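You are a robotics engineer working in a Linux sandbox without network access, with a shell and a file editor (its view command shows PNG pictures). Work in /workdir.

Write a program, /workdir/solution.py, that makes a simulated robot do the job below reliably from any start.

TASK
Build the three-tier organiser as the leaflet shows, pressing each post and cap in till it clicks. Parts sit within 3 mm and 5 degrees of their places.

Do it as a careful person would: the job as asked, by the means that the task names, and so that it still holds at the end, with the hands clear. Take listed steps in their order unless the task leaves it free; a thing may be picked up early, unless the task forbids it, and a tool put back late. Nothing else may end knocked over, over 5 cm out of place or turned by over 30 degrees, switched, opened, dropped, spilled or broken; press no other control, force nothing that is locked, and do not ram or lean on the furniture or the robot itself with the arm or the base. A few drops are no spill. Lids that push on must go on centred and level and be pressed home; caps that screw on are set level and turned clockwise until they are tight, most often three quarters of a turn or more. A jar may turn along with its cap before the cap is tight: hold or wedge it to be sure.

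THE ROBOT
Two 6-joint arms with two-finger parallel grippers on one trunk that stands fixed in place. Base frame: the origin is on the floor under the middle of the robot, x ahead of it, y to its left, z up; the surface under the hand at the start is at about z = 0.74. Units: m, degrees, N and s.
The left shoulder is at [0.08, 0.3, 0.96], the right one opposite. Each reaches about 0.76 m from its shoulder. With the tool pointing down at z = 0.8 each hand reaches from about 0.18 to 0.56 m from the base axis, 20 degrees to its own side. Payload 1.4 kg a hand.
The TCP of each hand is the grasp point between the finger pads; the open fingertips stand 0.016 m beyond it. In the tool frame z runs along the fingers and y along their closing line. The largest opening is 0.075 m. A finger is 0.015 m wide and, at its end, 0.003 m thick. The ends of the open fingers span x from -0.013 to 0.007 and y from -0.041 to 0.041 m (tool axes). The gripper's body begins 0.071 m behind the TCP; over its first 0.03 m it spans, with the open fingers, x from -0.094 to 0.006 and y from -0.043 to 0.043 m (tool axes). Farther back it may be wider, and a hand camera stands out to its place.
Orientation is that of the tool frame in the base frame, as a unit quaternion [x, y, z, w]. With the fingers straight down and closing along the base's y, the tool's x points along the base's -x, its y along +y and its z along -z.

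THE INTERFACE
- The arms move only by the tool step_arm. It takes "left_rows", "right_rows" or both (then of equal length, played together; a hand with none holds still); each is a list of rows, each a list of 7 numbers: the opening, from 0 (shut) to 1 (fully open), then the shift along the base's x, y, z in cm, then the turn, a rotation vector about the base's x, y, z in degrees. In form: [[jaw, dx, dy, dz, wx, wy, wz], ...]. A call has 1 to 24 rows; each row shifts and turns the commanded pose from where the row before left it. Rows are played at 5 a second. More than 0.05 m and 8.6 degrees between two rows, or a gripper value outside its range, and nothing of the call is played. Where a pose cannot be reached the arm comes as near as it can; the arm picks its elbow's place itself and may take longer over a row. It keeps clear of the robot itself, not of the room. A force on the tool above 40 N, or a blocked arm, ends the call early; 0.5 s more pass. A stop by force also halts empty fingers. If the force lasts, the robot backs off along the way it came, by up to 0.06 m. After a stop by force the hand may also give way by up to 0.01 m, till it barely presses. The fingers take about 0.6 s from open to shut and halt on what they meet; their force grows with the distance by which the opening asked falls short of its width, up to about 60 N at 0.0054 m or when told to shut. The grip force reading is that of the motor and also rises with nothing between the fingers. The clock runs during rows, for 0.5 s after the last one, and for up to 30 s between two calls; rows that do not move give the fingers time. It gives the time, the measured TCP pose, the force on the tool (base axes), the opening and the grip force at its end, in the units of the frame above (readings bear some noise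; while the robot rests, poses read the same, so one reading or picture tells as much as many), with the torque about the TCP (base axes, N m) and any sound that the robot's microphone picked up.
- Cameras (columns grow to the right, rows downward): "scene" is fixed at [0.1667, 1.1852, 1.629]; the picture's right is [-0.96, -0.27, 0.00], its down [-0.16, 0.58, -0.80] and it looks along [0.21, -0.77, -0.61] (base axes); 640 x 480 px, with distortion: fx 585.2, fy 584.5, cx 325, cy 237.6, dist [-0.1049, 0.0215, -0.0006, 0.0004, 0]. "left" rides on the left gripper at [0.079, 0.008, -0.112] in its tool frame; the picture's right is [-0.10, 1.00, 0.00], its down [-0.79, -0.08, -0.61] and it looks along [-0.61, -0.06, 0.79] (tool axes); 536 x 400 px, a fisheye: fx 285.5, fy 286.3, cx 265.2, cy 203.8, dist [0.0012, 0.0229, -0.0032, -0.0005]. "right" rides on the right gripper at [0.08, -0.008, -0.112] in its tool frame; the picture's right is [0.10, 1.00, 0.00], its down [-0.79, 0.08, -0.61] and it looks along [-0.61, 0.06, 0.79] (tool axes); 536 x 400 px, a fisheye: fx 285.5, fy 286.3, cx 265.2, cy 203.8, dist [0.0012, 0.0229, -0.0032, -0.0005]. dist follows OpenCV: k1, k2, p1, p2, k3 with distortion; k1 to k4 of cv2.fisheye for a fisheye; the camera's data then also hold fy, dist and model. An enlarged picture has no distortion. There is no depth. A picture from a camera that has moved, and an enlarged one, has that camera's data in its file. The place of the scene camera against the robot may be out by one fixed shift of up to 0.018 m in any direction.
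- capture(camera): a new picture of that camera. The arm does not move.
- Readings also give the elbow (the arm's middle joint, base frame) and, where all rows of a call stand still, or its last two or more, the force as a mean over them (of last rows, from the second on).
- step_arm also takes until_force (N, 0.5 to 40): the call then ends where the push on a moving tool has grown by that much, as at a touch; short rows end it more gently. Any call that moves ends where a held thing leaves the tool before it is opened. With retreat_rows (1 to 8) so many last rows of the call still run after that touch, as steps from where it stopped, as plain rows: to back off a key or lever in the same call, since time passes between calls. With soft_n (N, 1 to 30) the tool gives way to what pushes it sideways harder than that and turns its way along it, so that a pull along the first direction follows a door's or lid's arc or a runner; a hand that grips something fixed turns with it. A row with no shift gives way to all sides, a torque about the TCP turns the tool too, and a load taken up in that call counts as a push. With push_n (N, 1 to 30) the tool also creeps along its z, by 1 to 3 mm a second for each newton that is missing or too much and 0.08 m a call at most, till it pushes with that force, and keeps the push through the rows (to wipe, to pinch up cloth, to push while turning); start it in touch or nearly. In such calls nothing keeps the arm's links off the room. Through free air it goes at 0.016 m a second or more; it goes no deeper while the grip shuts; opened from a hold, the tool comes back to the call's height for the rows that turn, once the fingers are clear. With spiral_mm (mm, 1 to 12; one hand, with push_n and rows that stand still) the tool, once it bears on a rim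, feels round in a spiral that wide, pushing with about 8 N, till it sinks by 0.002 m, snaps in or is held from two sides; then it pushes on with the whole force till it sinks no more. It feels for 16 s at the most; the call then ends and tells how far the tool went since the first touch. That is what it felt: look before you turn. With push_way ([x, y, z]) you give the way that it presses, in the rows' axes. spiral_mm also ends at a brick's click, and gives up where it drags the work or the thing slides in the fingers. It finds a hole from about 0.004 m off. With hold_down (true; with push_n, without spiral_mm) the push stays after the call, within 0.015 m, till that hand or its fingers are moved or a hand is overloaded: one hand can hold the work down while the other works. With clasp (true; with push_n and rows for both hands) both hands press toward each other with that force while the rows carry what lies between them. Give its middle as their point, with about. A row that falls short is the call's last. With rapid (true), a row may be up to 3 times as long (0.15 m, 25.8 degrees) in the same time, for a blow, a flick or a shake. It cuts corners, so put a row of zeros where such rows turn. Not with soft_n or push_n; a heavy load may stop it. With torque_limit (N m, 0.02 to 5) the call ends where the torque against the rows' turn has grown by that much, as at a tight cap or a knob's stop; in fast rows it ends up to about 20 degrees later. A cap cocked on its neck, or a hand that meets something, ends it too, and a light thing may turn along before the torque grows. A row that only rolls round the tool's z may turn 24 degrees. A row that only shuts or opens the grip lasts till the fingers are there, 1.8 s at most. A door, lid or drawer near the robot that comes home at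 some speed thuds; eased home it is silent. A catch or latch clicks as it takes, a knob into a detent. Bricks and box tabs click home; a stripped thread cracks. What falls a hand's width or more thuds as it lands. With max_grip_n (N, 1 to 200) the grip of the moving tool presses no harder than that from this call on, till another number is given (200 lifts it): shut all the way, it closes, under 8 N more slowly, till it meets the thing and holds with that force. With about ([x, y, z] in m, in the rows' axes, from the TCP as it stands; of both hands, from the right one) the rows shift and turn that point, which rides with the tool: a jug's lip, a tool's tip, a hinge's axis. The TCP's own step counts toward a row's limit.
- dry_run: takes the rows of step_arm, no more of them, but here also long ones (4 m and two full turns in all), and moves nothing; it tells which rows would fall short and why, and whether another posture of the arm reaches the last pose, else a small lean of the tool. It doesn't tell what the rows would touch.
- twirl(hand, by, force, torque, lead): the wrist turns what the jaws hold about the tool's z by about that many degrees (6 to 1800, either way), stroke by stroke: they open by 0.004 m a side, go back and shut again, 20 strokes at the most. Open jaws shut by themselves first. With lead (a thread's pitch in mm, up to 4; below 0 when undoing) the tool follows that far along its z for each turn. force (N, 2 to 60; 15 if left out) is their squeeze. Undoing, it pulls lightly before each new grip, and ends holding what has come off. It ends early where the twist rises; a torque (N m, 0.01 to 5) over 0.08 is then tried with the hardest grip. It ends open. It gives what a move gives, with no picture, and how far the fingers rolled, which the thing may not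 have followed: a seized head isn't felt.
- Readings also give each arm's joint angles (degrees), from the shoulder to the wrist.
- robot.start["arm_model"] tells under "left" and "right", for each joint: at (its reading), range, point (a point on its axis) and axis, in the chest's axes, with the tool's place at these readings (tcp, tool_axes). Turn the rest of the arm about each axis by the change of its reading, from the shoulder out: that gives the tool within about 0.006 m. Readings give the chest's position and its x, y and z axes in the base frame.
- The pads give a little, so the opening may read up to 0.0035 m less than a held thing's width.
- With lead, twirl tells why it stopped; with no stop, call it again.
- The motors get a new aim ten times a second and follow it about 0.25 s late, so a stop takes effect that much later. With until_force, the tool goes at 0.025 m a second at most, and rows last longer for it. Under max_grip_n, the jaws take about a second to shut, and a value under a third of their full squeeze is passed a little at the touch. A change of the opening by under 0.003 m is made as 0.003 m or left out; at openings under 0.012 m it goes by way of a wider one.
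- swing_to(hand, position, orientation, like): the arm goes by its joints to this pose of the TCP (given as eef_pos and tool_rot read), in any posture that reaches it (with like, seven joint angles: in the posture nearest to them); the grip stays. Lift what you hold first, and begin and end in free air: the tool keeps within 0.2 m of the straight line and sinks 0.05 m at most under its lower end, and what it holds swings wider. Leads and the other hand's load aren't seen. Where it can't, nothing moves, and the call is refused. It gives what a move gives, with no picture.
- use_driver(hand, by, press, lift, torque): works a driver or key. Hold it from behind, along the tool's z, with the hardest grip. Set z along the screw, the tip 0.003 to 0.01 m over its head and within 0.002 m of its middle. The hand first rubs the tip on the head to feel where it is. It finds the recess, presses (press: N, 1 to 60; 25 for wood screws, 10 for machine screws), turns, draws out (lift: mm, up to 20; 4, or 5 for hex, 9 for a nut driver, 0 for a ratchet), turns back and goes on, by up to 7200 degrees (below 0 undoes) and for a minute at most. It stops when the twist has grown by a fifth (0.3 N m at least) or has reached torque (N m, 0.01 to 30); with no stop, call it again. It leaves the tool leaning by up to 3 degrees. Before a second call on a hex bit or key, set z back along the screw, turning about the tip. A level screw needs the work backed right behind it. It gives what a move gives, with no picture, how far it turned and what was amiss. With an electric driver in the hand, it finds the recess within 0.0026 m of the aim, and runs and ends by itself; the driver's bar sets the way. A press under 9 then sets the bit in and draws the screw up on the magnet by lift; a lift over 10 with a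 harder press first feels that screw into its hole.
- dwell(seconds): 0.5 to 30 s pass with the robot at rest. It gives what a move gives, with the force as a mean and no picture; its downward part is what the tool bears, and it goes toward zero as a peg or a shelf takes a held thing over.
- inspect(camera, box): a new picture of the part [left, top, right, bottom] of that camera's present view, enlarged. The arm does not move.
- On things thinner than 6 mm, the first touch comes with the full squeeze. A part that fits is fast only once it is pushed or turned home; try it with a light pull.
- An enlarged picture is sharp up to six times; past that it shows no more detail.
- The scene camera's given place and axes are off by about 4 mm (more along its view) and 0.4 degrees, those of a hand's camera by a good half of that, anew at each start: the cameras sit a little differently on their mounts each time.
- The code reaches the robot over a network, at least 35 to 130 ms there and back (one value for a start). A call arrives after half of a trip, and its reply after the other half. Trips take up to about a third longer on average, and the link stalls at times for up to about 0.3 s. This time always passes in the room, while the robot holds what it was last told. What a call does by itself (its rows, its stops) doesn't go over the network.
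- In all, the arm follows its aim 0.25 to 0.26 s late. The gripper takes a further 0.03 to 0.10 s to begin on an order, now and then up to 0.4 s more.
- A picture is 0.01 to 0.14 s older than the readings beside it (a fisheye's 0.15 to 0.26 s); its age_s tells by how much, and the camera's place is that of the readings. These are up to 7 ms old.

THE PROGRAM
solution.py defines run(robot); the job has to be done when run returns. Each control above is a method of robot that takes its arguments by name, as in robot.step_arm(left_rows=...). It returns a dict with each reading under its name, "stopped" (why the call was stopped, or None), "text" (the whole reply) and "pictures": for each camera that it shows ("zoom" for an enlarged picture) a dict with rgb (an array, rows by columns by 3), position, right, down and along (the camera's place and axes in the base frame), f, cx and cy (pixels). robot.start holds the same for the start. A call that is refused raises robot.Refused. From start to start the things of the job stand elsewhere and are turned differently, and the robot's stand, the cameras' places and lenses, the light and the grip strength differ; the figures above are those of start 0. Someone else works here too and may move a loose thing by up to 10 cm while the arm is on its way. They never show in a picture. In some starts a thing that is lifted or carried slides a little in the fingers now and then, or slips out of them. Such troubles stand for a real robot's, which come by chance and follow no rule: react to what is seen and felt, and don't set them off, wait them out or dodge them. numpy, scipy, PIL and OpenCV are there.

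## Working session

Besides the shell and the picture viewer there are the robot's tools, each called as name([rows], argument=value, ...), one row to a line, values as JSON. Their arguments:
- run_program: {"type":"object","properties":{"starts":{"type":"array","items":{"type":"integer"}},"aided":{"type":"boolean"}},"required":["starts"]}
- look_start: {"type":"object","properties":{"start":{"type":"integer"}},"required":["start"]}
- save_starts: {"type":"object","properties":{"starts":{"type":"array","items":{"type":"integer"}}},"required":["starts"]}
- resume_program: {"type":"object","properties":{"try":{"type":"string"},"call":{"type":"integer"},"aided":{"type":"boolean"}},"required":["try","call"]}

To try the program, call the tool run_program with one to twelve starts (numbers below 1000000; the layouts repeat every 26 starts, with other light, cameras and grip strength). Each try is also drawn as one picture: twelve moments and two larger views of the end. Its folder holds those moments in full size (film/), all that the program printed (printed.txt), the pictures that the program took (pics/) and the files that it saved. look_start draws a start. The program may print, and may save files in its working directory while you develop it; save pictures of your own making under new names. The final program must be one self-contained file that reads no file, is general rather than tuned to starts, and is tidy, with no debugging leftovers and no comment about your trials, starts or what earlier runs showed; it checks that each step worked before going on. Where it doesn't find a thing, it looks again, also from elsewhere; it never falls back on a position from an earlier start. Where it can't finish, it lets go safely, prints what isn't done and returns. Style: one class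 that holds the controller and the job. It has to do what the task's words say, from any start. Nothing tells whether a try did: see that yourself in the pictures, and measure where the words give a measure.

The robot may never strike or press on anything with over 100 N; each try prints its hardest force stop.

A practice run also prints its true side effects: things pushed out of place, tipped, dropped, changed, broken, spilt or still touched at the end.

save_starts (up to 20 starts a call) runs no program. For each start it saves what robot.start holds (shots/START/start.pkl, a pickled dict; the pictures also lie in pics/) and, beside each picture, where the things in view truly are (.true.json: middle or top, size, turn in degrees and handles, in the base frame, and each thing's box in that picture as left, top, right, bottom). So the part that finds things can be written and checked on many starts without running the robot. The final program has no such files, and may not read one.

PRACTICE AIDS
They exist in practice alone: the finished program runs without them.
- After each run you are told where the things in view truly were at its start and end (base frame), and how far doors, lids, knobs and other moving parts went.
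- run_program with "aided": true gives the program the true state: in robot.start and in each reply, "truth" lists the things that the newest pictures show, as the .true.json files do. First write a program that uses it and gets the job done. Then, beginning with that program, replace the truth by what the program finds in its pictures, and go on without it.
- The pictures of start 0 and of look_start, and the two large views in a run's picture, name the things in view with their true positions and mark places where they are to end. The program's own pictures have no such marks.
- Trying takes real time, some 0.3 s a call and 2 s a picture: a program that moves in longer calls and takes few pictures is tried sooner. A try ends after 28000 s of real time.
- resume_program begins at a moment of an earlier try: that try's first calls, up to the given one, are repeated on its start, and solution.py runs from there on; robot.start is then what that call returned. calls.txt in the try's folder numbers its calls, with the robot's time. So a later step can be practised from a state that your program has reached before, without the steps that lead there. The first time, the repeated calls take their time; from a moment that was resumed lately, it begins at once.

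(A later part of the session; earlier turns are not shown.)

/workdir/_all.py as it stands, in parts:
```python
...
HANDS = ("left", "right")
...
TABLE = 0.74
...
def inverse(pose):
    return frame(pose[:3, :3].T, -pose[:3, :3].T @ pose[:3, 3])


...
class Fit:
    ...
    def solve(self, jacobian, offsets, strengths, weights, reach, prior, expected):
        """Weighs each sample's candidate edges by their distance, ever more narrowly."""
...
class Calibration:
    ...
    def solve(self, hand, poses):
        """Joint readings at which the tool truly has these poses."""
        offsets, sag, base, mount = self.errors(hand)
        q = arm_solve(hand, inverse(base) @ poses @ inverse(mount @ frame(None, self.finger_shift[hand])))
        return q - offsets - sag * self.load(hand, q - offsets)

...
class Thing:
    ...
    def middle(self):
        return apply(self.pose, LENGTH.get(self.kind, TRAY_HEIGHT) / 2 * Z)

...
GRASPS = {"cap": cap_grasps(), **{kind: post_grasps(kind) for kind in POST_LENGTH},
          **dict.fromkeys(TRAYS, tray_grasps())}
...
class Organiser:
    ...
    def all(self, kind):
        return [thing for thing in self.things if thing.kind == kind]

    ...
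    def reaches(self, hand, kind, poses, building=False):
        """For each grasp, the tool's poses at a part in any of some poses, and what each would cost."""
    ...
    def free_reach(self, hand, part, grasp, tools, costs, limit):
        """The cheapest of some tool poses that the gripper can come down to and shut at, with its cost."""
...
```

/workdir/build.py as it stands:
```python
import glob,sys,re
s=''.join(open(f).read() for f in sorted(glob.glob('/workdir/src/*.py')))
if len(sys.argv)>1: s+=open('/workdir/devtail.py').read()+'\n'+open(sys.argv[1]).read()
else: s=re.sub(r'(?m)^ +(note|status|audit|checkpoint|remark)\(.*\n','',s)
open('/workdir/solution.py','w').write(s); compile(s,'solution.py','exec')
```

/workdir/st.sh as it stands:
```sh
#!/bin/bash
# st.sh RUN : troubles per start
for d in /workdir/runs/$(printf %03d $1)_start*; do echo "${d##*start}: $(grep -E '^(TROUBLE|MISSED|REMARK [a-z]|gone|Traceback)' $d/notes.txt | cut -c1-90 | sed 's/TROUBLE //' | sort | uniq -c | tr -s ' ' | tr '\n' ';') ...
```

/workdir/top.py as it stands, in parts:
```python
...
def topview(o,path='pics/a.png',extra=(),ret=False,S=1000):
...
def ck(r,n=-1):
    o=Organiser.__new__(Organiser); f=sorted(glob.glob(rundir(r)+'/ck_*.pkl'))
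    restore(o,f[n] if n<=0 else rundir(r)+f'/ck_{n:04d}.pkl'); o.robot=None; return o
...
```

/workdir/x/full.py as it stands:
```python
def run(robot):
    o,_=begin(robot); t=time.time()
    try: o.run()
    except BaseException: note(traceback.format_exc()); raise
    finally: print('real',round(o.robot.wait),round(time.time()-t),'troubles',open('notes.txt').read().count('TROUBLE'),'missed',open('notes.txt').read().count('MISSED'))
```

```bash
cd /workdir && cat src/c_vision.py
```

```text
# ---------------------------------------------------------------- pictures and fitting

class View:
    """A picture with its camera; points and rays are in the camera's frame."""

    def __init__(self, picture):
        self.rgb = np.asarray(picture["rgb"])[..., :3].astype(np.float32)
        self.height, self.width = self.rgb.shape[:2]
        axes = np.column_stack([picture["right"], picture["down"], picture["along"]])
        self.pose = frame(Rotation.from_matrix(axes).as_matrix(), picture["position"])
        self.focal = np.array([picture["f"], picture.get("fy", picture["f"])], float)
        self.centre = np.array([picture["cx"], picture["cy"]], float)
        self.model = picture.get("model")
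        self.dist = np.asarray(picture.get("dist", ()), float)
        self.tone = cv2.GaussianBlur(np.log(self.rgb + 30.0), (0, 0), 0.7)
        self.usable = np.ones((self.height, self.width), np.uint8)

    def without(self, mask):
        other = copy.copy(self)
        other.usable = self.usable * (mask == 0)
        return other

    def project(self, points):
        p = np.asarray(points, float).reshape(-1, 3)
        if self.model == "fisheye":
            r = np.hypot(p[:, 0], p[:, 1]) + 1e-12
            t = np.minimum(np.arctan2(r, p[:, 2]), 1.6)
            k = self.dist
            s = t * t
            xy = p[:, :2] * (t * (1 + s * (k[0] + s * (k[1] + s * (k[2] + s * k[3])))) / r)[:, None]
        else:
            xy = p[:, :2] / np.maximum(p[:, 2:], 1e-3)
            if len(self.dist):
                k1, k2, p1, p2, k3 = self.dist
                x, y = xy.T
                s = np.minimum(x * x + y * y, 1.5)
                radial = 1 + s * (k1 + s * (k2 + s * k3))
                xy = np.column_stack([x * radial + 2 * p1 * x * y + p2 * (s + 2 * x * x),
                                      y * radial + 2 * p2 * x * y + p1 * (s + 2 * y * y)])
        return xy * self.focal + self.centre

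    def rays(self, pixels):
        xy = (np.asarray(pixels, float).reshape(-1, 2) - self.centre) / self.focal
        if self.model == "fisheye":
            bent = np.hypot(xy[:, 0], xy[:, 1]) + 1e-12
            t, k = bent.copy(), self.dist
            for _ in range(6):
                s = t * t
                t = bent / (1 + s * (k[0] + s * (k[1] + s * (k[2] + s * k[3]))))
            return np.column_stack([xy * (np.sin(t) / bent)[:, None], np.cos(t)])
        if len(self.dist):
            xy = cv2.undistortPoints(xy[:, None], np.eye(3), self.dist)[:, 0]
        return unit(np.column_stack([xy, np.ones(len(xy))]))

    def shows(self, pixels, border=2):
        """Which pixels lie in the usable part of the picture."""
        u, v = np.round(pixels).astype(int).T
        inside = (u >= border) & (v >= border) & (u < self.width - border) & (v < self.height - border)
        return inside & (self.usable[np.clip(v, 0, self.height - 1), np.clip(u, 0, self.width - 1)] > 0)

    def outline(self, shape, pose, others=()):
        """The shape's edge samples that this picture shows: points, pixels, normals, sides, weights."""
        points, tangents, outward, weights = shape.edges(inverse(pose)[:3, 3])
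        points, tangents, outward = apply(pose, points), tangents @ pose[:3, :3].T, outward @ pose[:3, :3].T
        pixels = self.project(points)
        keep = self.shows(pixels) & (points[:, 2] > 0.01)
        for other, place in others:
            into = inverse(place)
            keep[keep] = ~other.hides(into[:3, 3], apply(into, points[keep]), 0.0007)
        points, pixels = points[keep], pixels[keep]
        along = self.project(points + 1e-4 * tangents[keep]) - pixels
        normals = unit(along[:, ::-1] * [1, -1])
        sides = np.sign(((self.project(points + 1e-4 * outward[keep]) - pixels) * normals).sum(1))
        return points, pixels, normals, sides, weights[keep]

    def steps(self, pixels, normals, sides, reach, tint):
        """The strongest colour steps along each normal: offsets in pixels, and strengths."""
        pitch = max(1.0, reach / 12.0)
        count = int(math.ceil(reach / pitch)) + 2
        offsets = np.arange(-count, count + 1) * pitch
        line = pixels[:, None] + offsets[None, :, None] * normals[:, None]
        across = normals[:, None, ::-1] * [1, -1] * pitch
        profile = sum(cv2.remap(self.tone, (line + k * across).astype(np.float32), None, cv2.INTER_LINEAR,
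                                borderMode=cv2.BORDER_REPLICATE) for k in (-1, 0, 1)) / 3
        slope = profile[:, 2:] - profile[:, :-2]
        size = np.linalg.norm(slope, axis=2)
        a, b, c = size[:, :-2], size[:, 1:-1], size[:, 2:]
        strength = np.where((b >= a) & (b > c), b * b / (b * b + 0.08 ** 2), 0) * (0.5 + np.minimum(b, 0.5))
        if tint is not None:
            strength *= np.where((slope[:, 1:-1] @ tint) * sides[:, None] > 0, 0.25, 1.0)
        exact = offsets[2:-2] + pitch * np.clip(0.5 * (a - c) / np.minimum(a - 2 * b + c, -1e-9), -0.5, 0.5)
        best = np.argsort(-strength, axis=1)[:, :4]
        return np.take_along_axis(exact, best, 1), np.take_along_axis(strength, best, 1)

    def spots(self, shape, pose, reach, tint, others, count):
        """Poses, shifted across the line of sight, at which a shape's edges lie best on those of the picture."""
        points, pixels, normals, sides, weights = self.outline(shape, pose, others)
        if len(points) < 6:
            return []
        middle = points.mean(0)
        scale = self.focal[0] / np.linalg.norm(middle)
        pitch = max(1.0, 0.0007 * scale)
        steps = pitch * np.arange(-int(reach * scale / pitch) - 1, int(reach * scale / pitch) + 2)
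        shifts = np.stack(np.meshgrid(steps, steps), -1).reshape(-1, 2)
        places = np.float32(pixels + shifts[:, None])
        down, right = (cv2.remap(slope * 2 * pitch, places, None, cv2.INTER_LINEAR) for slope in
                       np.gradient(cv2.GaussianBlur(self.tone, (0, 0), 0.8 * pitch), axis=(0, 1)))
        across = right * normals[:, :1] + down * normals[:, 1:]
        along = down * normals[:, :1] - right * normals[:, 1:]
        power = (across ** 2).sum(2)
        strength = power / (power + 6 * (along ** 2).sum(2) + 0.04 ** 2)
        score = (strength * np.where((across @ tint) * sides > 0, 0.5, 1.0)) @ weights
        found, pixel = [], self.project(middle)
        for _ in range(count):
            shift = shifts[score.argmax()]
            score[np.linalg.norm(shifts - shift, axis=1) < 0.003 * scale] = -1.0
            found.append(shifted(pose, self.rays(pixel + shift)[0] * np.linalg.norm(middle) - middle))
        return found

    def placings(self, shape, pose, changes, others, count):
        """Among many small changes of a shape's pose, the few at which its edges lie best on those of the picture."""
        points, pixels, normals, _, weights = self.outline(shape, pose, others)
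        if len(points) < 6:
            return []
        chosen = slice(None, None, len(points) // 300 + 1)
        local, pixels, normals = apply(inverse(pose), points[chosen]), pixels[chosen], normals[chosen]
        slopes = np.array([self.project(apply(nudged(pose, step), local)) - pixels for step in 1e-5 * np.eye(6)]) * 1e5
        down, right = np.gradient(2 * self.tone, axis=(0, 1))
        sectors = np.round(np.arctan2(normals[:, 1], normals[:, 0]) * 8 / math.pi) % 8
        score = np.zeros(len(changes))
        for sector in np.unique(sectors):
            c, s = math.cos(sector * math.pi / 8), math.sin(sector * math.pi / 8)
            power = ((right * c + down * s) ** 2).sum(2)
            strength = power / (power + 6 * ((down * c - right * s) ** 2).sum(2) + 0.06 ** 2)
            strength = np.where(self.usable, cv2.GaussianBlur(strength, (0, 0), 0.8), np.float32(0.3))
            facing = sectors == sector
            places = np.float32(pixels[facing]) + np.tensordot(np.float32(changes), np.float32(slopes[:, facing]), 1)
            score += cv2.remap(strength, places, None, cv2.INTER_LINEAR, borderValue=0.3) @ weights[chosen][facing]
        found = []
        for _ in range(count):
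            change = changes[score.argmax()]
            score[np.linalg.norm((changes - change) * [1, 1, 1, 0.1, 0.1, 0.1], axis=1) < 0.004] = -1.0
            found.append(nudged(pose, change))
        return found


TINTS = {"cream": np.array([0.1, 0.45, 0.45]), "green": np.array([-1.0, 1.0, 0.0]),
         "blue": np.array([-1.0, 0.0, 1.0]), "holder": np.array([1.0, 0.5, -0.7])}


def spread(shift, degrees):
    """Information matrix for standard deviations along and about a thing's own axes."""
    sigma = np.r_[np.broadcast_to(shift, 3), np.radians(np.broadcast_to(degrees, 3))]
    return np.diag(1 / sigma ** 2)


class Fit:
    """A shape's pose in the camera's frame, found from its edges.

    score is the share of the expected edges that were found, count their summed weight, and
    information what they tell about the pose.
    """

    def __init__(self, view, shape, start, prior, reach, tint=None, others=(), expected=None):
        expected = start if expected is None else expected
        self.pose, self.score, self.count, self.information = start, 0.0, 0.0, np.zeros((6, 6))
        distance = max(np.linalg.norm(start[:3, 3]), 0.08)
        finest = max(distance / view.focal[0] * 2.5, 0.0007)
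        reach = max(reach, finest)
        while True:
            pixels = max(reach * view.focal[0] / distance, 2.5)
            found = self.measure(view, shape, pixels, tint, others)
            if found is None:
                self.score = self.count = 0.0
                return
            self.solve(*found, pixels, prior, expected)
            if reach <= finest:
                return
            reach = max(reach * 0.55, finest)

    def measure(self, view, shape, reach, tint, others):
        points, pixels, normals, sides, weights = view.outline(shape, self.pose, others)
        if len(points) < 6:
            return None
        offsets, strengths = view.steps(pixels, normals, sides, reach, tint)
        slope = np.column_stack([((view.project(points + 1e-5 * axis) - pixels) * normals).sum(1) * 1e5
                                 for axis in self.pose[:3, :3].T])
        jacobian = np.column_stack([slope, np.cross(apply(inverse(self.pose), points), slope)])
        return jacobian, offsets, strengths, weights

    def solve(self, jacobian, offsets, strengths, weights, reach, prior, expected):
        """Weighs each sample's candidate edges by their distance, ever more narrowly."""
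        change, drift = np.zeros(6), change_between(expected, self.pose)
        for narrow in (0.6, 0.5, 0.4, 0.3, 0.25, 0.24):
            sigma = reach * narrow
            misses = offsets - (jacobian @ change)[:, None]
            likely = strengths * np.exp(-0.5 * (misses / sigma) ** 2)
            total = likely.sum(1)
            trust = weights * total / (total + 0.15)
            pull = (likely * offsets).sum(1) / (total + 1e-9)
            weighted = jacobian * (trust / sigma ** 2 / 4)[:, None]
            self.information = weighted.T @ jacobian
            change = np.linalg.solve(self.information + prior, weighted.T @ pull - prior @ drift)
        self.pose = nudged(self.pose, change)
        self.count = float(trust.sum())
        self.score = self.count / float(weights.sum())


def fit_part(view, shape, expected, prior, reach, others, tries=2):
    """Fits a post or cap, beginning where it is expected and where its outline matches the picture best."""
    starts = [expected] + view.spots(shape, expected, reach, TINTS["cream"], others, tries)
    return max((Fit(view, shape, start, prior, 0.004, TINTS["cream"], others, expected) for start in starts),
               key=lambda fit: fit.score)
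```

```bash
cd /workdir && python3 build.py x/full.py && python3 -c "print([ (s,s%26) for s in (1015,1016,1019,1021,1025,1026,1028,1031,1032,1036,1037,1039)])"
```

```text
[(1015, 1), (1016, 2), (1019, 5), (1021, 7), (1025, 11), (1026, 12), (1028, 14), (1031, 17), (1032, 18), (1036, 22), (1037, 23), (1039, 25)]
```

run_program(starts=[1015,1016,1019,1021,1025,1026,1028,1031,1032,1036,1037,1039])

```text
start 1015: the program ran to its end; ended at 986 s after 676 calls; force stops 0; side effects: none; picture: runs/033_start1015/film.png
truly, at the start (base frame, m): small cream tray middle [0.527, 0.002, 0.759], turned 177.0 degrees; small green tray middle [0.533, 0.299, 0.755], turned 68.0 degrees; small blue tray middle [0.551, -0.377, 0.755], turned -89.0 degrees; long post middle [0.282, 0.243, 0.8], turned -87.0 degrees; long post middle [0.284, 0.195, 0.8], turned -87.0 degrees; long post middle [0.286, 0.147, 0.8], turned -87.0 degrees; long post middle [0.288, 0.099, 0.8], turned -87.0 degrees; short post middle [0.606, -0.217, 0.75], turned 78.0 degrees; short post middle [0.406, -0.496, 0.75], turned 143.0 degrees; short post middle [0.271, -0.264, 0.75], turned 64.0 degrees; short post middle [0.353, -0.148, 0.75], turned -144.0 degrees; post cap middle [0.391, 0.1, 0.753], turned -104.0 degrees; post cap middle [0.347, 0.319, 0.753], turned -162.0 degrees; post cap middle [0.392, -0.4, 0.753], turned 167.0 degrees; post cap middle [0.503, -0.22, 0.753], turned -2.0 degrees; post holder middle [0.33, -0.37, 0.75], turned -90.0 degrees
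truly, at the end (base frame, m): small cream tray middle [0.366, -0.019, 0.759], turned -135.0 degrees; small green tray middle [0.366, -0.019, 0.873], turned 45.0 degrees; small blue tray middle [0.366, -0.02, 0.958], turned 45.0 degrees; long post middle [0.389, 0.082, 0.817], turned 84.0 degrees; long post middle [0.264, -0.042, 0.817], turned -104.0 degrees; long post middle [0.467, 0.003, 0.817], turned 85.0 degrees; long post middle [0.342, -0.121, 0.817], turned -77.0 degrees; short post middle [0.342, -0.12, 0.915], turned -72.0 degrees; short post middle [0.265, -0.042, 0.915], turned -126.0 degrees; short post middle [0.467, 0.004, 0.915], turned -61.0 degrees; short post middle [0.39, 0.082, 0.915], turned 88.0 degrees; post cap middle [0.39, 0.081, 0.975], turned -112.0 degrees; post cap middle [0.468, 0.003, 0.975], turned 107.0 degrees; post cap middle [0.343, -0.121, 0.975], turned -147.0 degrees; post cap middle [0.265, -0.043, 0.975], turned 39.0 degrees; post holder middle [0.33, -0.37, 0.75], turned -90.0 degrees
The organiser is built; all posts and caps clicked.
real 993 1445 troubles 1 missed 0

start 1016: the program ran to its end; ended at 952 s after 570 calls; force stops 0; side effects: none; picture: runs/033_start1016/film.png
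truly, at the start (base frame, m): small cream tray middle [0.536, 0.083, 0.759], turned 8.0 degrees; small green tray middle [0.581, 0.305, 0.755], turned -172.0 degrees; small blue tray middle [0.565, -0.24, 0.755], turned -85.0 degrees; long post middle [0.414, 0.368, 0.8], turned -92.0 degrees; long post middle [0.413, 0.32, 0.8], turned -92.0 degrees; long post middle [0.411, 0.272, 0.8], turned -92.0 degrees; long post middle [0.409, 0.224, 0.8], turned -92.0 degrees; short post middle [0.38, -0.044, 0.75], turned -66.0 degrees; short post middle [0.475, -0.439, 0.75], turned 8.0 degrees; short post middle [0.355, -0.35, 0.75], turned -66.0 degrees; short post middle [0.689, 0.021, 0.75], turned -121.0 degrees; post cap middle [0.342, 0.388, 0.753], turned 15.0 degrees; post cap middle [0.56, 0.435, 0.753], turned 134.0 degrees; post cap middle [0.652, -0.063, 0.753], turned -169.0 degrees; post cap middle [0.35, -0.14, 0.753], turned -31.0 degrees; post holder middle [0.413, 0.344, 0.75], turned -92.0 degrees
truly, at the end (base frame, m): small cream tray middle [0.411, 0.017, 0.759], turned -90.0 degrees; small green tray middle [0.411, 0.017, 0.873], turned 90.0 degrees; small blue tray middle [0.565, -0.24, 0.755], turned -85.0 degrees; long post middle [0.356, -0.071, 0.817], turned 15.0 degrees; long post middle [0.466, -0.071, 0.817], turned -110.0 degrees; long post middle [0.466, 0.105, 0.817], turned -129.0 degrees; long post middle [0.356, 0.105, 0.817], turned -119.0 degrees; short post middle [0.356, 0.105, 0.915], turned 180.0 degrees; short post middle [0.356, -0.071, 0.915], turned 145.0 degrees; short post middle [0.466, -0.071, 0.915], turned 134.0 degrees; short post middle [0.761, -0.031, 0.75], turned -41.0 degrees; post cap middle [0.342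, 0.388, 0.753], turned 15.0 degrees; post cap middle [0.56, 0.435, 0.753], turned 134.0 degrees; post cap middle [0.652, -0.063, 0.753], turned -169.0 degrees; post cap middle [0.35, -0.14, 0.753], turned -31.0 degrees; post holder middle [0.413, 0.344, 0.75], turned -92.0 degrees
Stopped, since there is no way to take a short post. Not fitted: 1 x short post, 1 x blue tray, 4 x cap.
real 844 1417 troubles 19 missed 0

start 1019: the program ran to its end; ended at 1099 s after 708 calls; force stops 0; side effects: none; picture: runs/033_start1019/film.png
truly, at the start (base frame, m): small cream tray middle [0.478, 0.035, 0.759], turned -51.0 degrees; small green tray middle [0.611, 0.283, 0.755], turned -109.0 degrees; small blue tray middle [0.733, -0.195, 0.755], turned 101.0 degrees; long post middle [0.387, 0.355, 0.8], turned -97.0 degrees; long post middle [0.38, 0.307, 0.8], turned -97.0 degrees; long post middle [0.374, 0.26, 0.8], turned -97.0 degrees; long post middle [0.368, 0.212, 0.8], turned -97.0 degrees; short post middle [0.323, -0.039, 0.75], turned -111.0 degrees; short post middle [0.427, -0.371, 0.75], turned -22.0 degrees; short post middle [0.582, -0.197, 0.75], turned -68.0 degrees; short post middle [0.324, -0.464, 0.75], turned 164.0 degrees; post cap middle [0.432, 0.527, 0.753], turned 30.0 degrees; post cap middle [0.463, 0.414, 0.753], turned -83.0 degrees; post cap middle [0.475, -0.149, 0.753], turned -14.0 degrees; post cap middle [0.38, -0.127, 0.753], turned -49.0 degrees; post holder middle [0.38, -0.32, 0.75], turned -90.0 degrees
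truly, at the end (base frame, m): small cream tray middle [0.389, 0.03, 0.759], turned -90.0 degrees; small green tray middle [0.39, 0.03, 0.873], turned 90.0 degrees; small blue tray middle [0.39, 0.03, 0.958], turned -90.0 degrees; long post middle [0.334, 0.118, 0.817], turned 54.0 degrees; long post middle [0.334, -0.058, 0.817], turned -134.0 degrees; long post middle [0.444, -0.058, 0.817], turned -96.0 degrees; short post middle [0.335, 0.118, 0.915], turned 180.0 degrees; short post middle [0.444, -0.058, 0.915], turned -58.0 degrees; short post middle [0.334, -0.058, 0.915], turned -64.0 degrees; post cap middle [0.446, 0.118, 0.975], turned -137.0 degrees; post cap middle [0.336, 0.119, 0.975], turned -138.0 degrees; post cap middle [0.334, -0.057, 0.975], turned 2.0 degrees; post cap middle [0.444, -0.058, 0.975], turned -50.0 degrees; post holder middle [0.38, -0.32, 0.75], turned -90.0 degrees; post holder middle [0.383, 0.331, 0.75], turned -98.0 degrees
The organiser is built; all posts and caps clicked.
real 1065 1598 troubles 2 missed 0

start 1021: the program ran to its end; ended at 891 s after 598 calls; force stops 0; side effects: none; picture: runs/033_start1021/film.png
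truly, at the start (base frame, m): small cream tray middle [0.515, -0.121, 0.759], turned -128.0 degrees; small green tray middle [0.534, 0.221, 0.755], turned 101.0 degrees; small blue tray middle [0.627, -0.371, 0.755], turned -66.0 degrees; long post middle [0.38, 0.204, 0.8], turned -90.0 degrees; long post middle [0.38, 0.156, 0.8], turned -90.0 degrees; long post middle [0.38, 0.108, 0.8], turned -90.0 degrees; long post middle [0.38, 0.06, 0.8], turned -90.0 degrees; short post middle [0.357, -0.636, 0.75], turned 52.0 degrees; short post middle [0.34, -0.097, 0.75], turned -146.0 degrees; short post middle [0.315, -0.323, 0.75], turned 79.0 degrees; short post middle [0.485, -0.577, 0.75], turned -29.0 degrees; post cap middle [0.326, 0.216, 0.753], turned -47.0 degrees; post cap middle [0.436, 0.4, 0.753], turned -56.0 degrees; post cap middle [0.307, -0.429, 0.753], turned 36.0 degrees; post cap middle [0.308, -0.521, 0.753], turned -78.0 degrees; post holder middle [0.38, 0.18, 0.75], turned -90.0 degrees
truly, at the end (base frame, m): small cream tray middle [0.418, -0.058, 0.759], turned -134.0 degrees; small green tray middle [0.418, -0.059, 0.873], turned 46.0 degrees; small blue tray middle [0.418, -0.059, 0.958], turned 46.0 degrees; long post middle [0.439, 0.044, 0.817], turned -99.0 degrees; long post middle [0.318, -0.084, 0.817], turned -106.0 degrees; long post middle [0.397, -0.16, 0.817], turned 47.0 degrees; long post middle [0.519, -0.032, 0.817], turned 66.0 degrees; short post middle [0.519, -0.033, 0.915], turned -79.0 degrees; short post middle [0.439, 0.043, 0.915], turned 29.0 degrees; short post middle [0.397, -0.16, 0.915], turned -79.0 degrees; short post middle [0.317, -0.084, 0.915], turned -62.0 degrees; post cap middle [0.518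, -0.034, 0.975], turned -54.0 degrees; post cap middle [0.439, 0.042, 0.975], turned -100.0 degrees; post cap middle [0.397, -0.161, 0.975], turned 101.0 degrees; post cap middle [0.317, -0.085, 0.975], turned 2.0 degrees; post holder middle [0.38, -0.42, 0.75], turned -90.0 degrees
The organiser is built; all posts and caps clicked.
real 882 1297 troubles 0 missed 0

start 1025: the program ran to its end; ended at 1042 s after 678 calls; force stops 0; side effects: none; picture: runs/033_start1025/film.png
truly, at the start (base frame, m): small cream tray middle [0.569, -0.094, 0.759], turned -120.0 degrees; small green tray middle [0.517, 0.22, 0.755], turned 120.0 degrees; small blue tray middle [0.529, -0.32, 0.755], turned -177.0 degrees; long post middle [0.321, 0.221, 0.8], turned -94.0 degrees; long post middle [0.318, 0.173, 0.8], turned -94.0 degrees; long post middle [0.315, 0.125, 0.8], turned -94.0 degrees; long post middle [0.312, 0.078, 0.8], turned -94.0 degrees; short post middle [0.294, -0.125, 0.75], turned -39.0 degrees; short post middle [0.365, -0.037, 0.75], turned -11.0 degrees; short post middle [0.327, 0.01, 0.75], turned 12.0 degrees; short post middle [0.437, -0.58, 0.75], turned -166.0 degrees; post cap middle [0.246, 0.274, 0.753], turned -88.0 degrees; post cap middle [0.312, 0.453, 0.753], turned 50.0 degrees; post cap middle [0.457, -0.493, 0.753], turned -108.0 degrees; post cap middle [0.316, -0.556, 0.753], turned 21.0 degrees; post holder middle [0.33, -0.37, 0.75], turned -90.0 degrees
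truly, at the end (base frame, m): small cream tray middle [0.375, -0.029, 0.759], turned -135.0 degrees; small green tray middle [0.375, -0.029, 0.873], turned 45.0 degrees; small blue tray middle [0.375, -0.029, 0.958], turned -135.0 degrees; long post middle [0.398, 0.072, 0.817], turned 76.0 degrees; long post middle [0.274, -0.053, 0.817], turned -121.0 degrees; long post middle [0.476, -0.006, 0.817], turned 69.0 degrees; long post middle [0.352, -0.13, 0.817], turned -85.0 degrees; short post middle [0.399, 0.072, 0.915], turned 117.0 degrees; short post middle [0.352, -0.13, 0.915], turned -117.0 degrees; short post middle [0.477, -0.006, 0.915], turned -127.0 degrees; short post middle [0.274, -0.052, 0.915], turned -86.0 degrees; post cap middle [0.476, -0.006, 0.975], turned -124.0 degrees; post cap middle [0.398, 0.072, 0.975], turned -23.0 degrees; post cap middle [0.352, -0.131, 0.975], turned -51.0 degrees; post cap middle [0.274, -0.053, 0.975], turned 112.0 degrees; post holder middle [0.33, -0.37, 0.75], turned -90.0 degrees
The organiser is built; all posts and caps clicked.
real 1005 1477 troubles 0 missed 0

start 1026: the program ran to its end; ended at 1027 s after 645 calls; force stops 0; side effects: none; picture: runs/033_start1026/film.png
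truly, at the start (base frame, m): small cream tray middle [0.654, -0.121, 0.759], turned -163.0 degrees; small green tray middle [0.539, 0.188, 0.755], turned -140.0 degrees; small blue tray middle [0.57, -0.346, 0.755], turned -79.0 degrees; long post middle [0.36, 0.293, 0.8], turned -91.0 degrees; long post middle [0.359, 0.245, 0.8], turned -91.0 degrees; long post middle [0.359, 0.197, 0.8], turned -91.0 degrees; long post middle [0.358, 0.149, 0.8], turned -91.0 degrees; short post middle [0.278, -0.503, 0.75], turned 74.0 degrees; short post middle [0.478, -0.544, 0.75], turned -166.0 degrees; short post middle [0.385, -0.133, 0.75], turned -37.0 degrees; short post middle [0.378, -0.561, 0.75], turned -149.0 degrees; post cap middle [0.348, 0.036, 0.753], turned -141.0 degrees; post cap middle [0.468, 0.333, 0.753], turned 9.0 degrees; post cap middle [0.435, -0.3, 0.753], turned 120.0 degrees; post cap middle [0.412, -0.215, 0.753], turned -132.0 degrees; post holder middle [0.33, -0.37, 0.75], turned -90.0 degrees
truly, at the end (base frame, m): small cream tray middle [0.375, -0.013, 0.759], turned -90.0 degrees; small green tray middle [0.375, -0.013, 0.873], turned 90.0 degrees; small blue tray middle [0.376, -0.013, 0.958], turned -90.0 degrees; long post middle [0.32, 0.075, 0.817], turned 64.0 degrees; long post middle [0.43, 0.075, 0.817], turned 70.0 degrees; long post middle [0.32, -0.101, 0.817], turned -109.0 degrees; long post middle [0.43, -0.101, 0.817], turned -135.0 degrees; short post middle [0.32, -0.101, 0.915], turned 173.0 degrees; short post middle [0.43, 0.075, 0.915], turned -28.0 degrees; short post middle [0.32, 0.075, 0.915], turned 108.0 degrees; short post middle [0.43, -0.101, 0.915], turned -99.0 degrees; post cap middle [0.43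, -0.101, 0.975], turned -164.0 degrees; post cap middle [0.431, 0.075, 0.975], turned -15.0 degrees; post cap middle [0.32, -0.101, 0.975], turned 147.0 degrees; post cap middle [0.321, 0.075, 0.975], turned -85.0 degrees; post holder middle [0.33, -0.37, 0.75], turned -90.0 degrees
The organiser is built; all posts and caps clicked.
real 989 1502 troubles 0 missed 0

start 1028: the program ran to its end; ended at 1166 s after 768 calls; force stops 0; side effects: none; picture: runs/033_start1028/film.png
truly, at the start (base frame, m): small cream tray middle [0.651, 0.117, 0.759], turned 7.0 degrees; small green tray middle [0.663, 0.468, 0.755], turned 90.0 degrees; small blue tray middle [0.677, -0.214, 0.755], turned -79.0 degrees; long post middle [0.465, 0.384, 0.8], turned -96.0 degrees; long post middle [0.46, 0.336, 0.8], turned -96.0 degrees; long post middle [0.455, 0.289, 0.8], turned -96.0 degrees; long post middle [0.451, 0.241, 0.8], turned -96.0 degrees; short post middle [0.504, -0.035, 0.75], turned -91.0 degrees; short post middle [0.674, -0.019, 0.75], turned -119.0 degrees; short post middle [0.529, -0.316, 0.75], turned -116.0 degrees; short post middle [0.424, -0.028, 0.75], turned 152.0 degrees; post cap middle [0.361, 0.377, 0.753], turned -77.0 degrees; post cap middle [0.481, 0.152, 0.753], turned -80.0 degrees; post cap middle [0.36, -0.139, 0.753], turned -125.0 degrees; post cap middle [0.497, 0.072, 0.753], turned -115.0 degrees; post holder middle [0.43, -0.22, 0.75], turned -90.0 degrees
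truly, at the end (base frame, m): small cream tray middle [0.426, 0.033, 0.759], turned -90.0 degrees; small green tray middle [0.426, 0.033, 0.873], turned 90.0 degrees; small blue tray middle [0.426, 0.032, 0.958], turned -90.0 degrees; long post middle [0.371, -0.055, 0.817], turned -140.0 degrees; long post middle [0.481, -0.055, 0.817], turned -114.0 degrees; long post middle [0.371, 0.121, 0.817], turned 56.0 degrees; short post middle [0.371, 0.121, 0.915], turned 174.0 degrees; short post middle [0.481, -0.056, 0.915], turned -80.0 degrees; short post middle [0.371, -0.055, 0.915], turned -173.0 degrees; post cap middle [0.482, 0.12, 0.975], turned -114.0 degrees; post cap middle [0.481, -0.056, 0.975], turned -81.0 degrees; post cap middle [0.371, -0.056, 0.975], turned -108.0 degrees; post cap middle [0.372, 0.12, 0.975], turned -89.0 degrees; post holder middle [0.462, 0.36, 0.75], turned -96.0 degrees; post holder middle [0.43, -0.22, 0.75], turned -90.0 degrees
The organiser is built; all posts and caps clicked.
real 1131 1686 troubles 1 missed 0

start 1031: the program ran to its end; ended at 889 s after 591 calls; force stops 0; side effects: none; picture: runs/033_start1031/film.png
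truly, at the start (base frame, m): small cream tray middle [0.566, -0.047, 0.759], turned -164.0 degrees; small green tray middle [0.559, 0.285, 0.755], turned 157.0 degrees; small blue tray middle [0.597, -0.357, 0.755], turned -78.0 degrees; long post middle [0.38, 0.254, 0.8], turned -90.0 degrees; long post middle [0.38, 0.206, 0.8], turned -90.0 degrees; long post middle [0.38, 0.158, 0.8], turned -90.0 degrees; long post middle [0.38, 0.11, 0.8], turned -90.0 degrees; short post middle [0.374, -0.055, 0.75], turned 58.0 degrees; short post middle [0.294, -0.252, 0.75], turned 123.0 degrees; short post middle [0.313, -0.385, 0.75], turned -76.0 degrees; short post middle [0.329, -0.58, 0.75], turned -52.0 degrees; post cap middle [0.309, 0.299, 0.753], turned -164.0 degrees; post cap middle [0.515, 0.128, 0.753], turned -102.0 degrees; post cap middle [0.451, -0.224, 0.753], turned -31.0 degrees; post cap middle [0.296, -0.492, 0.753], turned -133.0 degrees; post holder middle [0.38, -0.37, 0.75], turned -90.0 degrees
truly, at the end (base frame, m): small cream tray middle [0.402, -0.054, 0.759], turned -134.0 degrees; small green tray middle [0.403, -0.054, 0.873], turned 46.0 degrees; small blue tray middle [0.403, -0.055, 0.958], turned 46.0 degrees; long post middle [0.424, 0.047, 0.817], turned -99.0 degrees; long post middle [0.301, -0.079, 0.817], turned -116.0 degrees; long post middle [0.503, -0.029, 0.817], turned -71.0 degrees; long post middle [0.381, -0.156, 0.817], turned 46.0 degrees; short post middle [0.424, 0.047, 0.915], turned -161.0 degrees; short post middle [0.302, -0.079, 0.915], turned -89.0 degrees; short post middle [0.504, -0.029, 0.915], turned -81.0 degrees; short post middle [0.381, -0.156, 0.915], turned 127.0 degrees; post cap middle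 [0.504, -0.03, 0.975], turned 134.0 degrees; post cap middle [0.425, 0.047, 0.975], turned -111.0 degrees; post cap middle [0.303, -0.08, 0.975], turned 4.0 degrees; post cap middle [0.382, -0.156, 0.975], turned -61.0 degrees; post holder middle [0.38, -0.37, 0.75], turned -90.0 degrees
The organiser is built; all posts and caps clicked.
real 888 1333 troubles 0 missed 0

start 1032: the program ran to its end; ended at 1065 s after 714 calls; force stops 0; side effects: none; picture: runs/033_start1032/film.png
truly, at the start (base frame, m): small cream tray middle [0.596, -0.004, 0.759], turned 113.0 degrees; small green tray middle [0.572, 0.291, 0.755], turned 144.0 degrees; small blue tray middle [0.563, -0.247, 0.755], turned 81.0 degrees; long post middle [0.38, 0.304, 0.8], turned -90.0 degrees; long post middle [0.38, 0.256, 0.8], turned -90.0 degrees; long post middle [0.38, 0.208, 0.8], turned -90.0 degrees; long post middle [0.38, 0.16, 0.8], turned -90.0 degrees; short post middle [0.429, -0.025, 0.75], turned -137.0 degrees; short post middle [0.459, -0.428, 0.75], turned -98.0 degrees; short post middle [0.387, -0.531, 0.75], turned 165.0 degrees; short post middle [0.423, -0.116, 0.75], turned -56.0 degrees; post cap middle [0.318, 0.259, 0.753], turned -71.0 degrees; post cap middle [0.426, 0.323, 0.753], turned -90.0 degrees; post cap middle [0.641, -0.411, 0.753], turned 47.0 degrees; post cap middle [0.463, -0.266, 0.753], turned 134.0 degrees; post holder middle [0.38, -0.32, 0.75], turned -90.0 degrees
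truly, at the end (base frame, m): small cream tray middle [0.391, 0.005, 0.759], turned 89.0 degrees; small green tray middle [0.392, 0.005, 0.873], turned 89.0 degrees; small blue tray middle [0.392, 0.005, 0.958], turned 89.0 degrees; long post middle [0.338, 0.094, 0.817], turned 54.0 degrees; long post middle [0.448, 0.092, 0.817], turned -98.0 degrees; long post middle [0.335, -0.082, 0.817], turned -109.0 degrees; long post middle [0.445, -0.084, 0.817], turned -91.0 degrees; short post middle [0.338, 0.094, 0.915], turned 115.0 degrees; short post middle [0.335, -0.082, 0.915], turned -63.0 degrees; short post middle [0.445, -0.084, 0.915], turned 119.0 degrees; short post middle [0.448, 0.092, 0.915], turned 33.0 degrees; post cap middle [0.448, 0.092, 0.975], turned -43.0 degrees; post cap middle [0.339, 0.094, 0.975], turned -128.0 degrees; post cap middle [0.335, -0.082, 0.975], turned 90.0 degrees; post cap middle [0.445, -0.084, 0.975], turned -46.0 degrees; post holder middle [0.38, -0.32, 0.75], turned -90.0 degrees
The organiser is built; all posts and caps clicked.
real 1051 1558 troubles 1 missed 1

start 1036: the program ran to its end; ended at 959 s after 629 calls; force stops 0; side effects: none; picture: runs/033_start1036/film.png
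truly, at the start (base frame, m): small cream tray middle [0.486, -0.151, 0.759], turned 13.0 degrees; small green tray middle [0.576, 0.194, 0.755], turned -111.0 degrees; small blue tray middle [0.582, -0.492, 0.755], turned -54.0 degrees; long post middle [0.407, 0.19, 0.8], turned -83.0 degrees; long post middle [0.413, 0.142, 0.8], turned -83.0 degrees; long post middle [0.418, 0.095, 0.8], turned -83.0 degrees; long post middle [0.424, 0.047, 0.8], turned -83.0 degrees; short post middle [0.477, -0.296, 0.75], turned -123.0 degrees; short post middle [0.33, -0.481, 0.75], turned -74.0 degrees; short post middle [0.37, -0.627, 0.75], turned -20.0 degrees; short post middle [0.303, -0.404, 0.75], turned 22.0 degrees; post cap middle [0.46, 0.341, 0.753], turned -89.0 degrees; post cap middle [0.537, 0.019, 0.753], turned -81.0 degrees; post cap middle [0.65, -0.285, 0.753], turned 72.0 degrees; post cap middle [0.312, -0.533, 0.753], turned -160.0 degrees; post holder middle [0.38, -0.42, 0.75], turned -90.0 degrees
truly, at the end (base frame, m): small cream tray middle [0.4, -0.095, 0.759], turned 90.0 degrees; small green tray middle [0.4, -0.094, 0.873], turned -89.0 degrees; small blue tray middle [0.401, -0.094, 0.958], turned -90.0 degrees; long post middle [0.345, -0.007, 0.817], turned 70.0 degrees; long post middle [0.455, -0.006, 0.817], turned -72.0 degrees; long post middle [0.346, -0.183, 0.817], turned 46.0 degrees; long post middle [0.456, -0.182, 0.817], turned 45.0 degrees; short post middle [0.455, -0.006, 0.915], turned -126.0 degrees; short post middle [0.345, -0.007, 0.915], turned -62.0 degrees; short post middle [0.346, -0.183, 0.915], turned 127.0 degrees; short post middle [0.456, -0.182, 0.915], turned -97.0 degrees; post cap middle [0.345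, -0.006, 0.975], turned -144.0 degrees; post cap middle [0.455, -0.005, 0.975], turned -73.0 degrees; post cap middle [0.346, -0.182, 0.975], turned 92.0 degrees; post cap middle [0.456, -0.181, 0.975], turned -107.0 degrees; post holder middle [0.38, -0.42, 0.75], turned -90.0 degrees
The organiser is built; all posts and caps clicked.
real 936 1362 troubles 0 missed 0

start 1037: the program ran to its end; ended at 853 s after 559 calls; force stops 0; side effects: none; picture: runs/033_start1037/film.png
truly, at the start (base frame, m): small cream tray middle [0.371, 0.044, 0.759], turned 9.0 degrees; small green tray middle [0.535, 0.28, 0.755], turned -141.0 degrees; small blue tray middle [0.59, -0.279, 0.755], turned 88.0 degrees; long post middle [0.33, 0.354, 0.8], turned -90.0 degrees; long post middle [0.33, 0.306, 0.8], turned -90.0 degrees; long post middle [0.33, 0.258, 0.8], turned -90.0 degrees; long post middle [0.33, 0.21, 0.8], turned -90.0 degrees; short post middle [0.407, -0.467, 0.75], turned -23.0 degrees; short post middle [0.26, -0.221, 0.75], turned 83.0 degrees; short post middle [0.52, -0.056, 0.75], turned 87.0 degrees; short post middle [0.487, -0.168, 0.75], turned -90.0 degrees; post cap middle [0.264, 0.207, 0.753], turned -179.0 degrees; post cap middle [0.444, 0.453, 0.753], turned -22.0 degrees; post cap middle [0.559, -0.143, 0.753], turned 37.0 degrees; post cap middle [0.413, -0.137, 0.753], turned -16.0 degrees; post holder middle [0.33, 0.33, 0.75], turned -90.0 degrees
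truly, at the end (base frame, m): small cream tray middle [0.341, 0.017, 0.759], turned -76.0 degrees; small green tray middle [0.341, 0.017, 0.873], turned 104.0 degrees; small blue tray middle [0.341, 0.016, 0.958], turned 104.0 degrees; long post middle [0.266, 0.088, 0.817], turned -138.0 degrees; long post middle [0.372, 0.115, 0.817], turned -111.0 degrees; long post middle [0.309, -0.082, 0.817], turned -110.0 degrees; long post middle [0.416, -0.055, 0.817], turned -83.0 degrees; short post middle [0.309, -0.082, 0.915], turned -58.0 degrees; short post middle [0.265, 0.088, 0.915], turned -29.0 degrees; short post middle [0.416, -0.055, 0.915], turned -66.0 degrees; short post middle [0.372, 0.116, 0.915], turned -58.0 degrees; post cap middle [0.266, 0.088, 0.975], turned 177.0 degrees; post cap middle [0.372, 0.115, 0.975], turned -71.0 degrees; post cap middle [0.416, -0.055, 0.975], turned 51.0 degrees; post cap middle [0.309, -0.082, 0.975], turned -1.0 degrees; post holder middle [0.33, 0.33, 0.75], turned -90.0 degrees
The organiser is built; all posts and caps clicked.
real 851 1282 troubles 1 missed 0

start 1039: the program ran to its end; ended at 1165 s after 744 calls; force stops 0; side effects: none; picture: runs/033_start1039/film.png
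truly, at the start (base frame, m): small cream tray middle [0.601, -0.097, 0.759], turned 86.0 degrees; small green tray middle [0.593, 0.157, 0.755], turned 178.0 degrees; small blue tray middle [0.608, -0.499, 0.755], turned -73.0 degrees; long post middle [0.413, 0.261, 0.8], turned -81.0 degrees; long post middle [0.421, 0.213, 0.8], turned -81.0 degrees; long post middle [0.428, 0.166, 0.8], turned -81.0 degrees; long post middle [0.436, 0.119, 0.8], turned -81.0 degrees; short post middle [0.434, -0.096, 0.75], turned 18.0 degrees; short post middle [0.357, -0.009, 0.75], turned 102.0 degrees; short post middle [0.415, -0.548, 0.75], turned 60.0 degrees; short post middle [0.33, -0.221, 0.75], turned 122.0 degrees; post cap middle [0.33, 0.33, 0.753], turned 149.0 degrees; post cap middle [0.482, 0.029, 0.753], turned -178.0 degrees; post cap middle [0.527, -0.164, 0.753], turned 143.0 degrees; post cap middle [0.477, -0.222, 0.753], turned -27.0 degrees; post holder middle [0.393, -0.347, 0.75], turned -91.0 degrees
truly, at the end (base frame, m): small cream tray middle [0.386, -0.028, 0.759], turned 90.0 degrees; small green tray middle [0.385, -0.028, 0.873], turned 90.0 degrees; small blue tray middle [0.385, -0.028, 0.958], turned 90.0 degrees; long post middle [0.331, 0.06, 0.817], turned 72.0 degrees; long post middle [0.441, 0.06, 0.817], turned 81.0 degrees; long post middle [0.331, -0.116, 0.817], turned -108.0 degrees; long post middle [0.441, -0.116, 0.817], turned 54.0 degrees; short post middle [0.33, -0.116, 0.915], turned -109.0 degrees; short post middle [0.44, -0.116, 0.915], turned -125.0 degrees; short post middle [0.33, 0.06, 0.915], turned -53.0 degrees; post cap middle [0.331, 0.06, 0.975], turned 91.0 degrees; post cap middle [0.33, -0.116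, 0.975], turned -179.0 degrees; post cap middle [0.44, -0.116, 0.975], turned -32.0 degrees; post cap middle [0.441, 0.06, 0.975], turned -115.0 degrees; post holder middle [0.393, -0.347, 0.75], turned -91.0 degrees; post holder middle [0.416, 0.235, 0.75], turned -81.0 degrees
The organiser is built; all posts and caps clicked.
real 1114 1648 troubles 0 missed 0
```

```bash
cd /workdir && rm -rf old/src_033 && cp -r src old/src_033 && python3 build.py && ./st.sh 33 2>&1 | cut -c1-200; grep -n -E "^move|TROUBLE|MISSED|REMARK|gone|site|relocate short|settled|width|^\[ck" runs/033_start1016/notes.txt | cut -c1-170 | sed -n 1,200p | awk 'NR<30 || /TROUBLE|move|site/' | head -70
```

```text
1015:  1 the right arm was held up (stopped in row 8 (right hand): the held thing left the ; searches 1 moves 19
1016:  1 the fingers did not shut on the short post; 1 the short post is not where it was; 17 there is no way to take a short post; searches 18 moves 12
1019:  1 the cream tray is not where it was; 1 the long post is not where it was; searches 2 moves 21
1021:  searches 0 moves 16
1025:  searches 0 moves 19
1026:  searches 0 moves 18
1028:  1 the short post is not where it was; searches 1 moves 22
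1031:  searches 0 moves 16
1032:  1 MISSED; 1 the short post is not where it was; searches 1 moves 19
1036:  1 gone cap [0.56 0.02 0.75]; 1 gone long [0.44 0.1 0.8 ]; searches 0 moves 16
1037:  1 the blue tray is not where it was; searches 1 moves 16
1039:  searches 0 moves 21
38:[ck 91 t=136] long
39:site [0.41 0.02] 90.0 1
40:move shift short left cost 2.7 beta 54 pick [ 43.  39. 110.  -0.  75. -20.] place [  8.  51.  88.   9.  81. -12.]
41:relocate short lying 0.74 0 0.74 114 [ 2.64 -1.47  0.07]
42:relocate short lying 0.73 0 0.73 113 [-0.65 -0.1   0.17]
43:settled [-1.06  0.99 -0.23]
44:width 0.0173 58.7
47:relocate short lying 0.77 0 0.77 119 [-1.16 -6.78 -0.42]
48:[ck 116 t=179] long
49:move shift cream left cost 0.3 beta -12 pick [18. 62. 58. 52. 94. 25.] place [ 34.  61.  59.  55.  78. -55.]
52:settled [ 0.63 -0.06 -1.92]
53:width 0.0024 59.2
57:[ck 141 t=212] long
58:move BUILD long left cost 1.0 beta 48 pick [ 34.  53.  86.  69. 130. -55.] place [ 56.  46.  95.  62. 132. -62.]
61:settled [ 0.13 -0.14  0.83]
62:width 0.018 59.2
72:[ck 175 t=281] long
73:move BUILD long left cost 1.1 beta 48 pick [ 27.  53.  86.  70. 129. -53.] place [ 45.  56.  73.  62. 135. -77.]
76:settled [-0.45  0.01 -0.48]
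77:width 0.018 59.1
87:[ck 209 t=321] long
88:move BUILD long left cost 1.1 beta 48 pick [-34.  53.  87.  67.  46.  55.] place [ 69.  59.  67.  62. 136. -81.]
91:settled [ 0.64  0.29 -0.84]
92:width 0.0175 58.9
103:[ck 245 t=376] long
104:move BUILD long left cost 1.3 beta 48 pick [-27.  52.  88.  68.  47.  53.] place [ 25.  66.  55.  53.  40. 101.]
107:settled [-0.9  -0.55 -0.34]
108:width 0.018 58.5
118:[ck 279 t=427] green
119:move BUILD green left cost 0.6 beta -24 pick [ 6. 58. 67. 32. 94. 12.] place [ 39.  25.  97.  44.  70. -48.]
132:move BUILD short right cost 1.1 beta 48 pick [-26.  34. 123. -13.  67. -28.] place [ 62.  28. 100.  61. 135. -78.]
147:move BUILD short left cost 1.2 beta 48 pick [  8.  48.  97.  -3.  81. -10.] place [ 58.  29.  99.  68. 134. -71.]
163:move BUILD short right cost 1.5 beta 48 pick [  7.  22. 142.   2. 127.  68.] place [ 49.  46.  71.  67. 135. -85.]
178:move shift short left cost 7.7 beta -90 pick [ 13.  80.  57. -17.  73.  80.] place [   3.   62.   59.   61.   87. -106.]
183:TROUBLE the fingers did not shut on the short post
185:move shift short left cost 10.4 beta -90 pick [14. 81. 45.  2. 75. 78.] place [-4. 44. 97. 22. 85. 74.]
187:TROUBLE the short post is not where it was
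193:TROUBLE there is no way to take a short post
197:TROUBLE there is no way to take a short post
201:TROUBLE there is no way to take a short post
206:TROUBLE there is no way to take a short post
210:TROUBLE there is no way to take a short post
214:TROUBLE there is no way to take a short post
219:TROUBLE there is no way to take a short post
222:TROUBLE there is no way to take a short post
227:TROUBLE there is no way to take a short post
231:TROUBLE there is no way to take a short post
235:TROUBLE there is no way to take a short post
240:TROUBLE there is no way to take a short post
245:TROUBLE there is no way to take a short post
249:TROUBLE there is no way to take a short post
253:TROUBLE there is no way to take a short post
257:TROUBLE there is no way to take a short post
260:TROUBLE there is no way to take a short post
```

```bash
cd /workdir && sed -n 176,192p runs/033_start1016/notes.txt | cut -c1-170; grep -E "^move shift short|TROUBLE|settled|width" runs/030_start54/notes.txt | sed -n '/cost [6-9]\.\|cost 1[0-9]/,+4p' | cut -c1-150 | head -40; cat > t60.py <<'E'
from top import *
o=ck('33:1016',91)
cv2.imwrite('pics/a.png',topview(o,ret=True)[:,:,::-1])
p=max(o.all('short'),key=lambda t:t.middle[0]); print(p.middle,p.heading)
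for hand in HANDS:
    tools,costs=o.reaches(hand,'short',[p.pose]); rows=[]
    for i,g in enumerate(GRASPS['short']):
        if np.isfinite(costs[i]).any():
            pose,c=o.free_reach(hand,p,g,tools[i],costs[i],np.inf)
            if pose is not None:
                up=inverse(g.pose)[:3,2]
                rows.append((c+g.cost,f'{hand} beta {np.degrees(np.arctan2(up[0],-up[2])):.0f} up_y {up[1]:.2f} open {g.opening} own {g.cost:.1f} c {c:.1f} z {pose[:3,2]} y {pose[:3,1]} h {(pose[2,3]-TABLE)*1000:.1f} q {o.calibration.solve(hand,pose[None])[0].round()}'))
    for c,r in sorted(rows)[:14]: print(round(c,1),r)
E
python3 t60.py
```

```text
13.0 p [462.  -67.2 929. ] F [-0.1 -1.3 12.3] heard: snap
[ck 417 t=623] short
move shift short left cost 7.7 beta -90 pick [ 13.  80.  57. -17.  73.  80.] place [   3.   62.   59.   61.   87. -106.]
relocate short lying 0.79 0 0.79 131 [-0.89 -1.13 -1.23]
relocate short lying 0.79 0 0.79 132 [ 0.26  0.27 -0.06]
settled [-0.85 -0.21 -1.18]
width 0.0 41.2
TROUBLE the fingers did not shut on the short post
[ck 431 t=658] short
move shift short left cost 10.4 beta -90 pick [14. 81. 45.  2. 75. 78.] place [-4. 44. 97. 22. 85. 74.]
relocate short lying 0.09 0 0.09 16 [ 0.58  0.46 -1.09]
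TROUBLE the short post is not where it was
[ck 437 t=674] short
search ['short'] right [ 6.74 34.9  68.64 76.08 80.35 69.47]
sight blue 0.75 354 [-0.06 -0.07  0.14]
search ['short'] left [ 18.68  34.33  66.63  61.68  80.29 -94.31]
sight cream 0.69 214 [ 0.06 -1.45  0.7 ]
move shift short left cost 8.1 beta -90 pick [ 13.  81.  54. -16.  72.  80.] place [  1.  47.  98.  12.  96. 103.]
settled [ 0.82 -0.04  1.2 ]
width 0.0 41.0
TROUBLE the fingers did not shut on the short post
move shift short left cost 11.0 beta -90 pick [13. 82. 44.  2. 74. 78.] place [ -1.  47.  97.  12.  96. 102.]
move shift short right cost 16.7 beta -142 pick [ 20.  84.  30.  14.  72. -12.] place [ 17.  76.  41.  47.  38. -58.]
settled [-1.25 -0.44 -1.61]
width 0.0174 59.5
TROUBLE the short post is not where it was
move shift short left cost 4.7 beta 54 pick [ 24.  66.  57.  34.  58. -78.] place [ 4. 53. 83. 12. 89. -0.]
[0.69 0.02 0.75] 58.54545641978373
5.9 left beta 105 up_y 0.00 open 0.021 own 4.0 c 1.9 z [ 0.81 -0.17 -0.56] y [ 0.49 -0.33  0.81] h 20.9 q [ 34.  79.  53.  -5. 107. -90.]
6.2 left beta 90 up_y 0.00 open 0.021 own 4.0 c 2.2 z [ 0.61 -0.35 -0.71] y [ 0.59 -0.39  0.71] h 21.6 q [ 30.  77.  48.  12.  89. -92.]
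7.4 left beta -75 up_y 0.00 open 0.021 own 4.0 c 3.4 z [ 0.61 -0.66 -0.44] y [-0.37  0.26 -0.89] h 21.8 q [ 9. 93. 27.  3. 55. 76.]
6.4 right beta -135 up_y 0.24 open 0.038 own 5.0 c 1.4 z [ 0.61  0.46 -0.65] y [-0.69  0.71 -0.15] h 20.2 q [ 24.  80.  37.  14.  78. -20.]
7.9 right beta -135 up_y 0.47 open 0.038 own 7.0 c 0.9 z [ 0.71  0.32 -0.63] y [-0.5   0.86 -0.13] h 19.9 q [27. 77. 44.  7. 90. -8.]
8.5 right beta -142 up_y 0.47 open 0.038 own 7.0 c 1.5 z [ 0.6   0.47 -0.65] y [-0.5   0.85  0.15] h 20.6 q [22. 81. 35. 15. 76.  1.]
```

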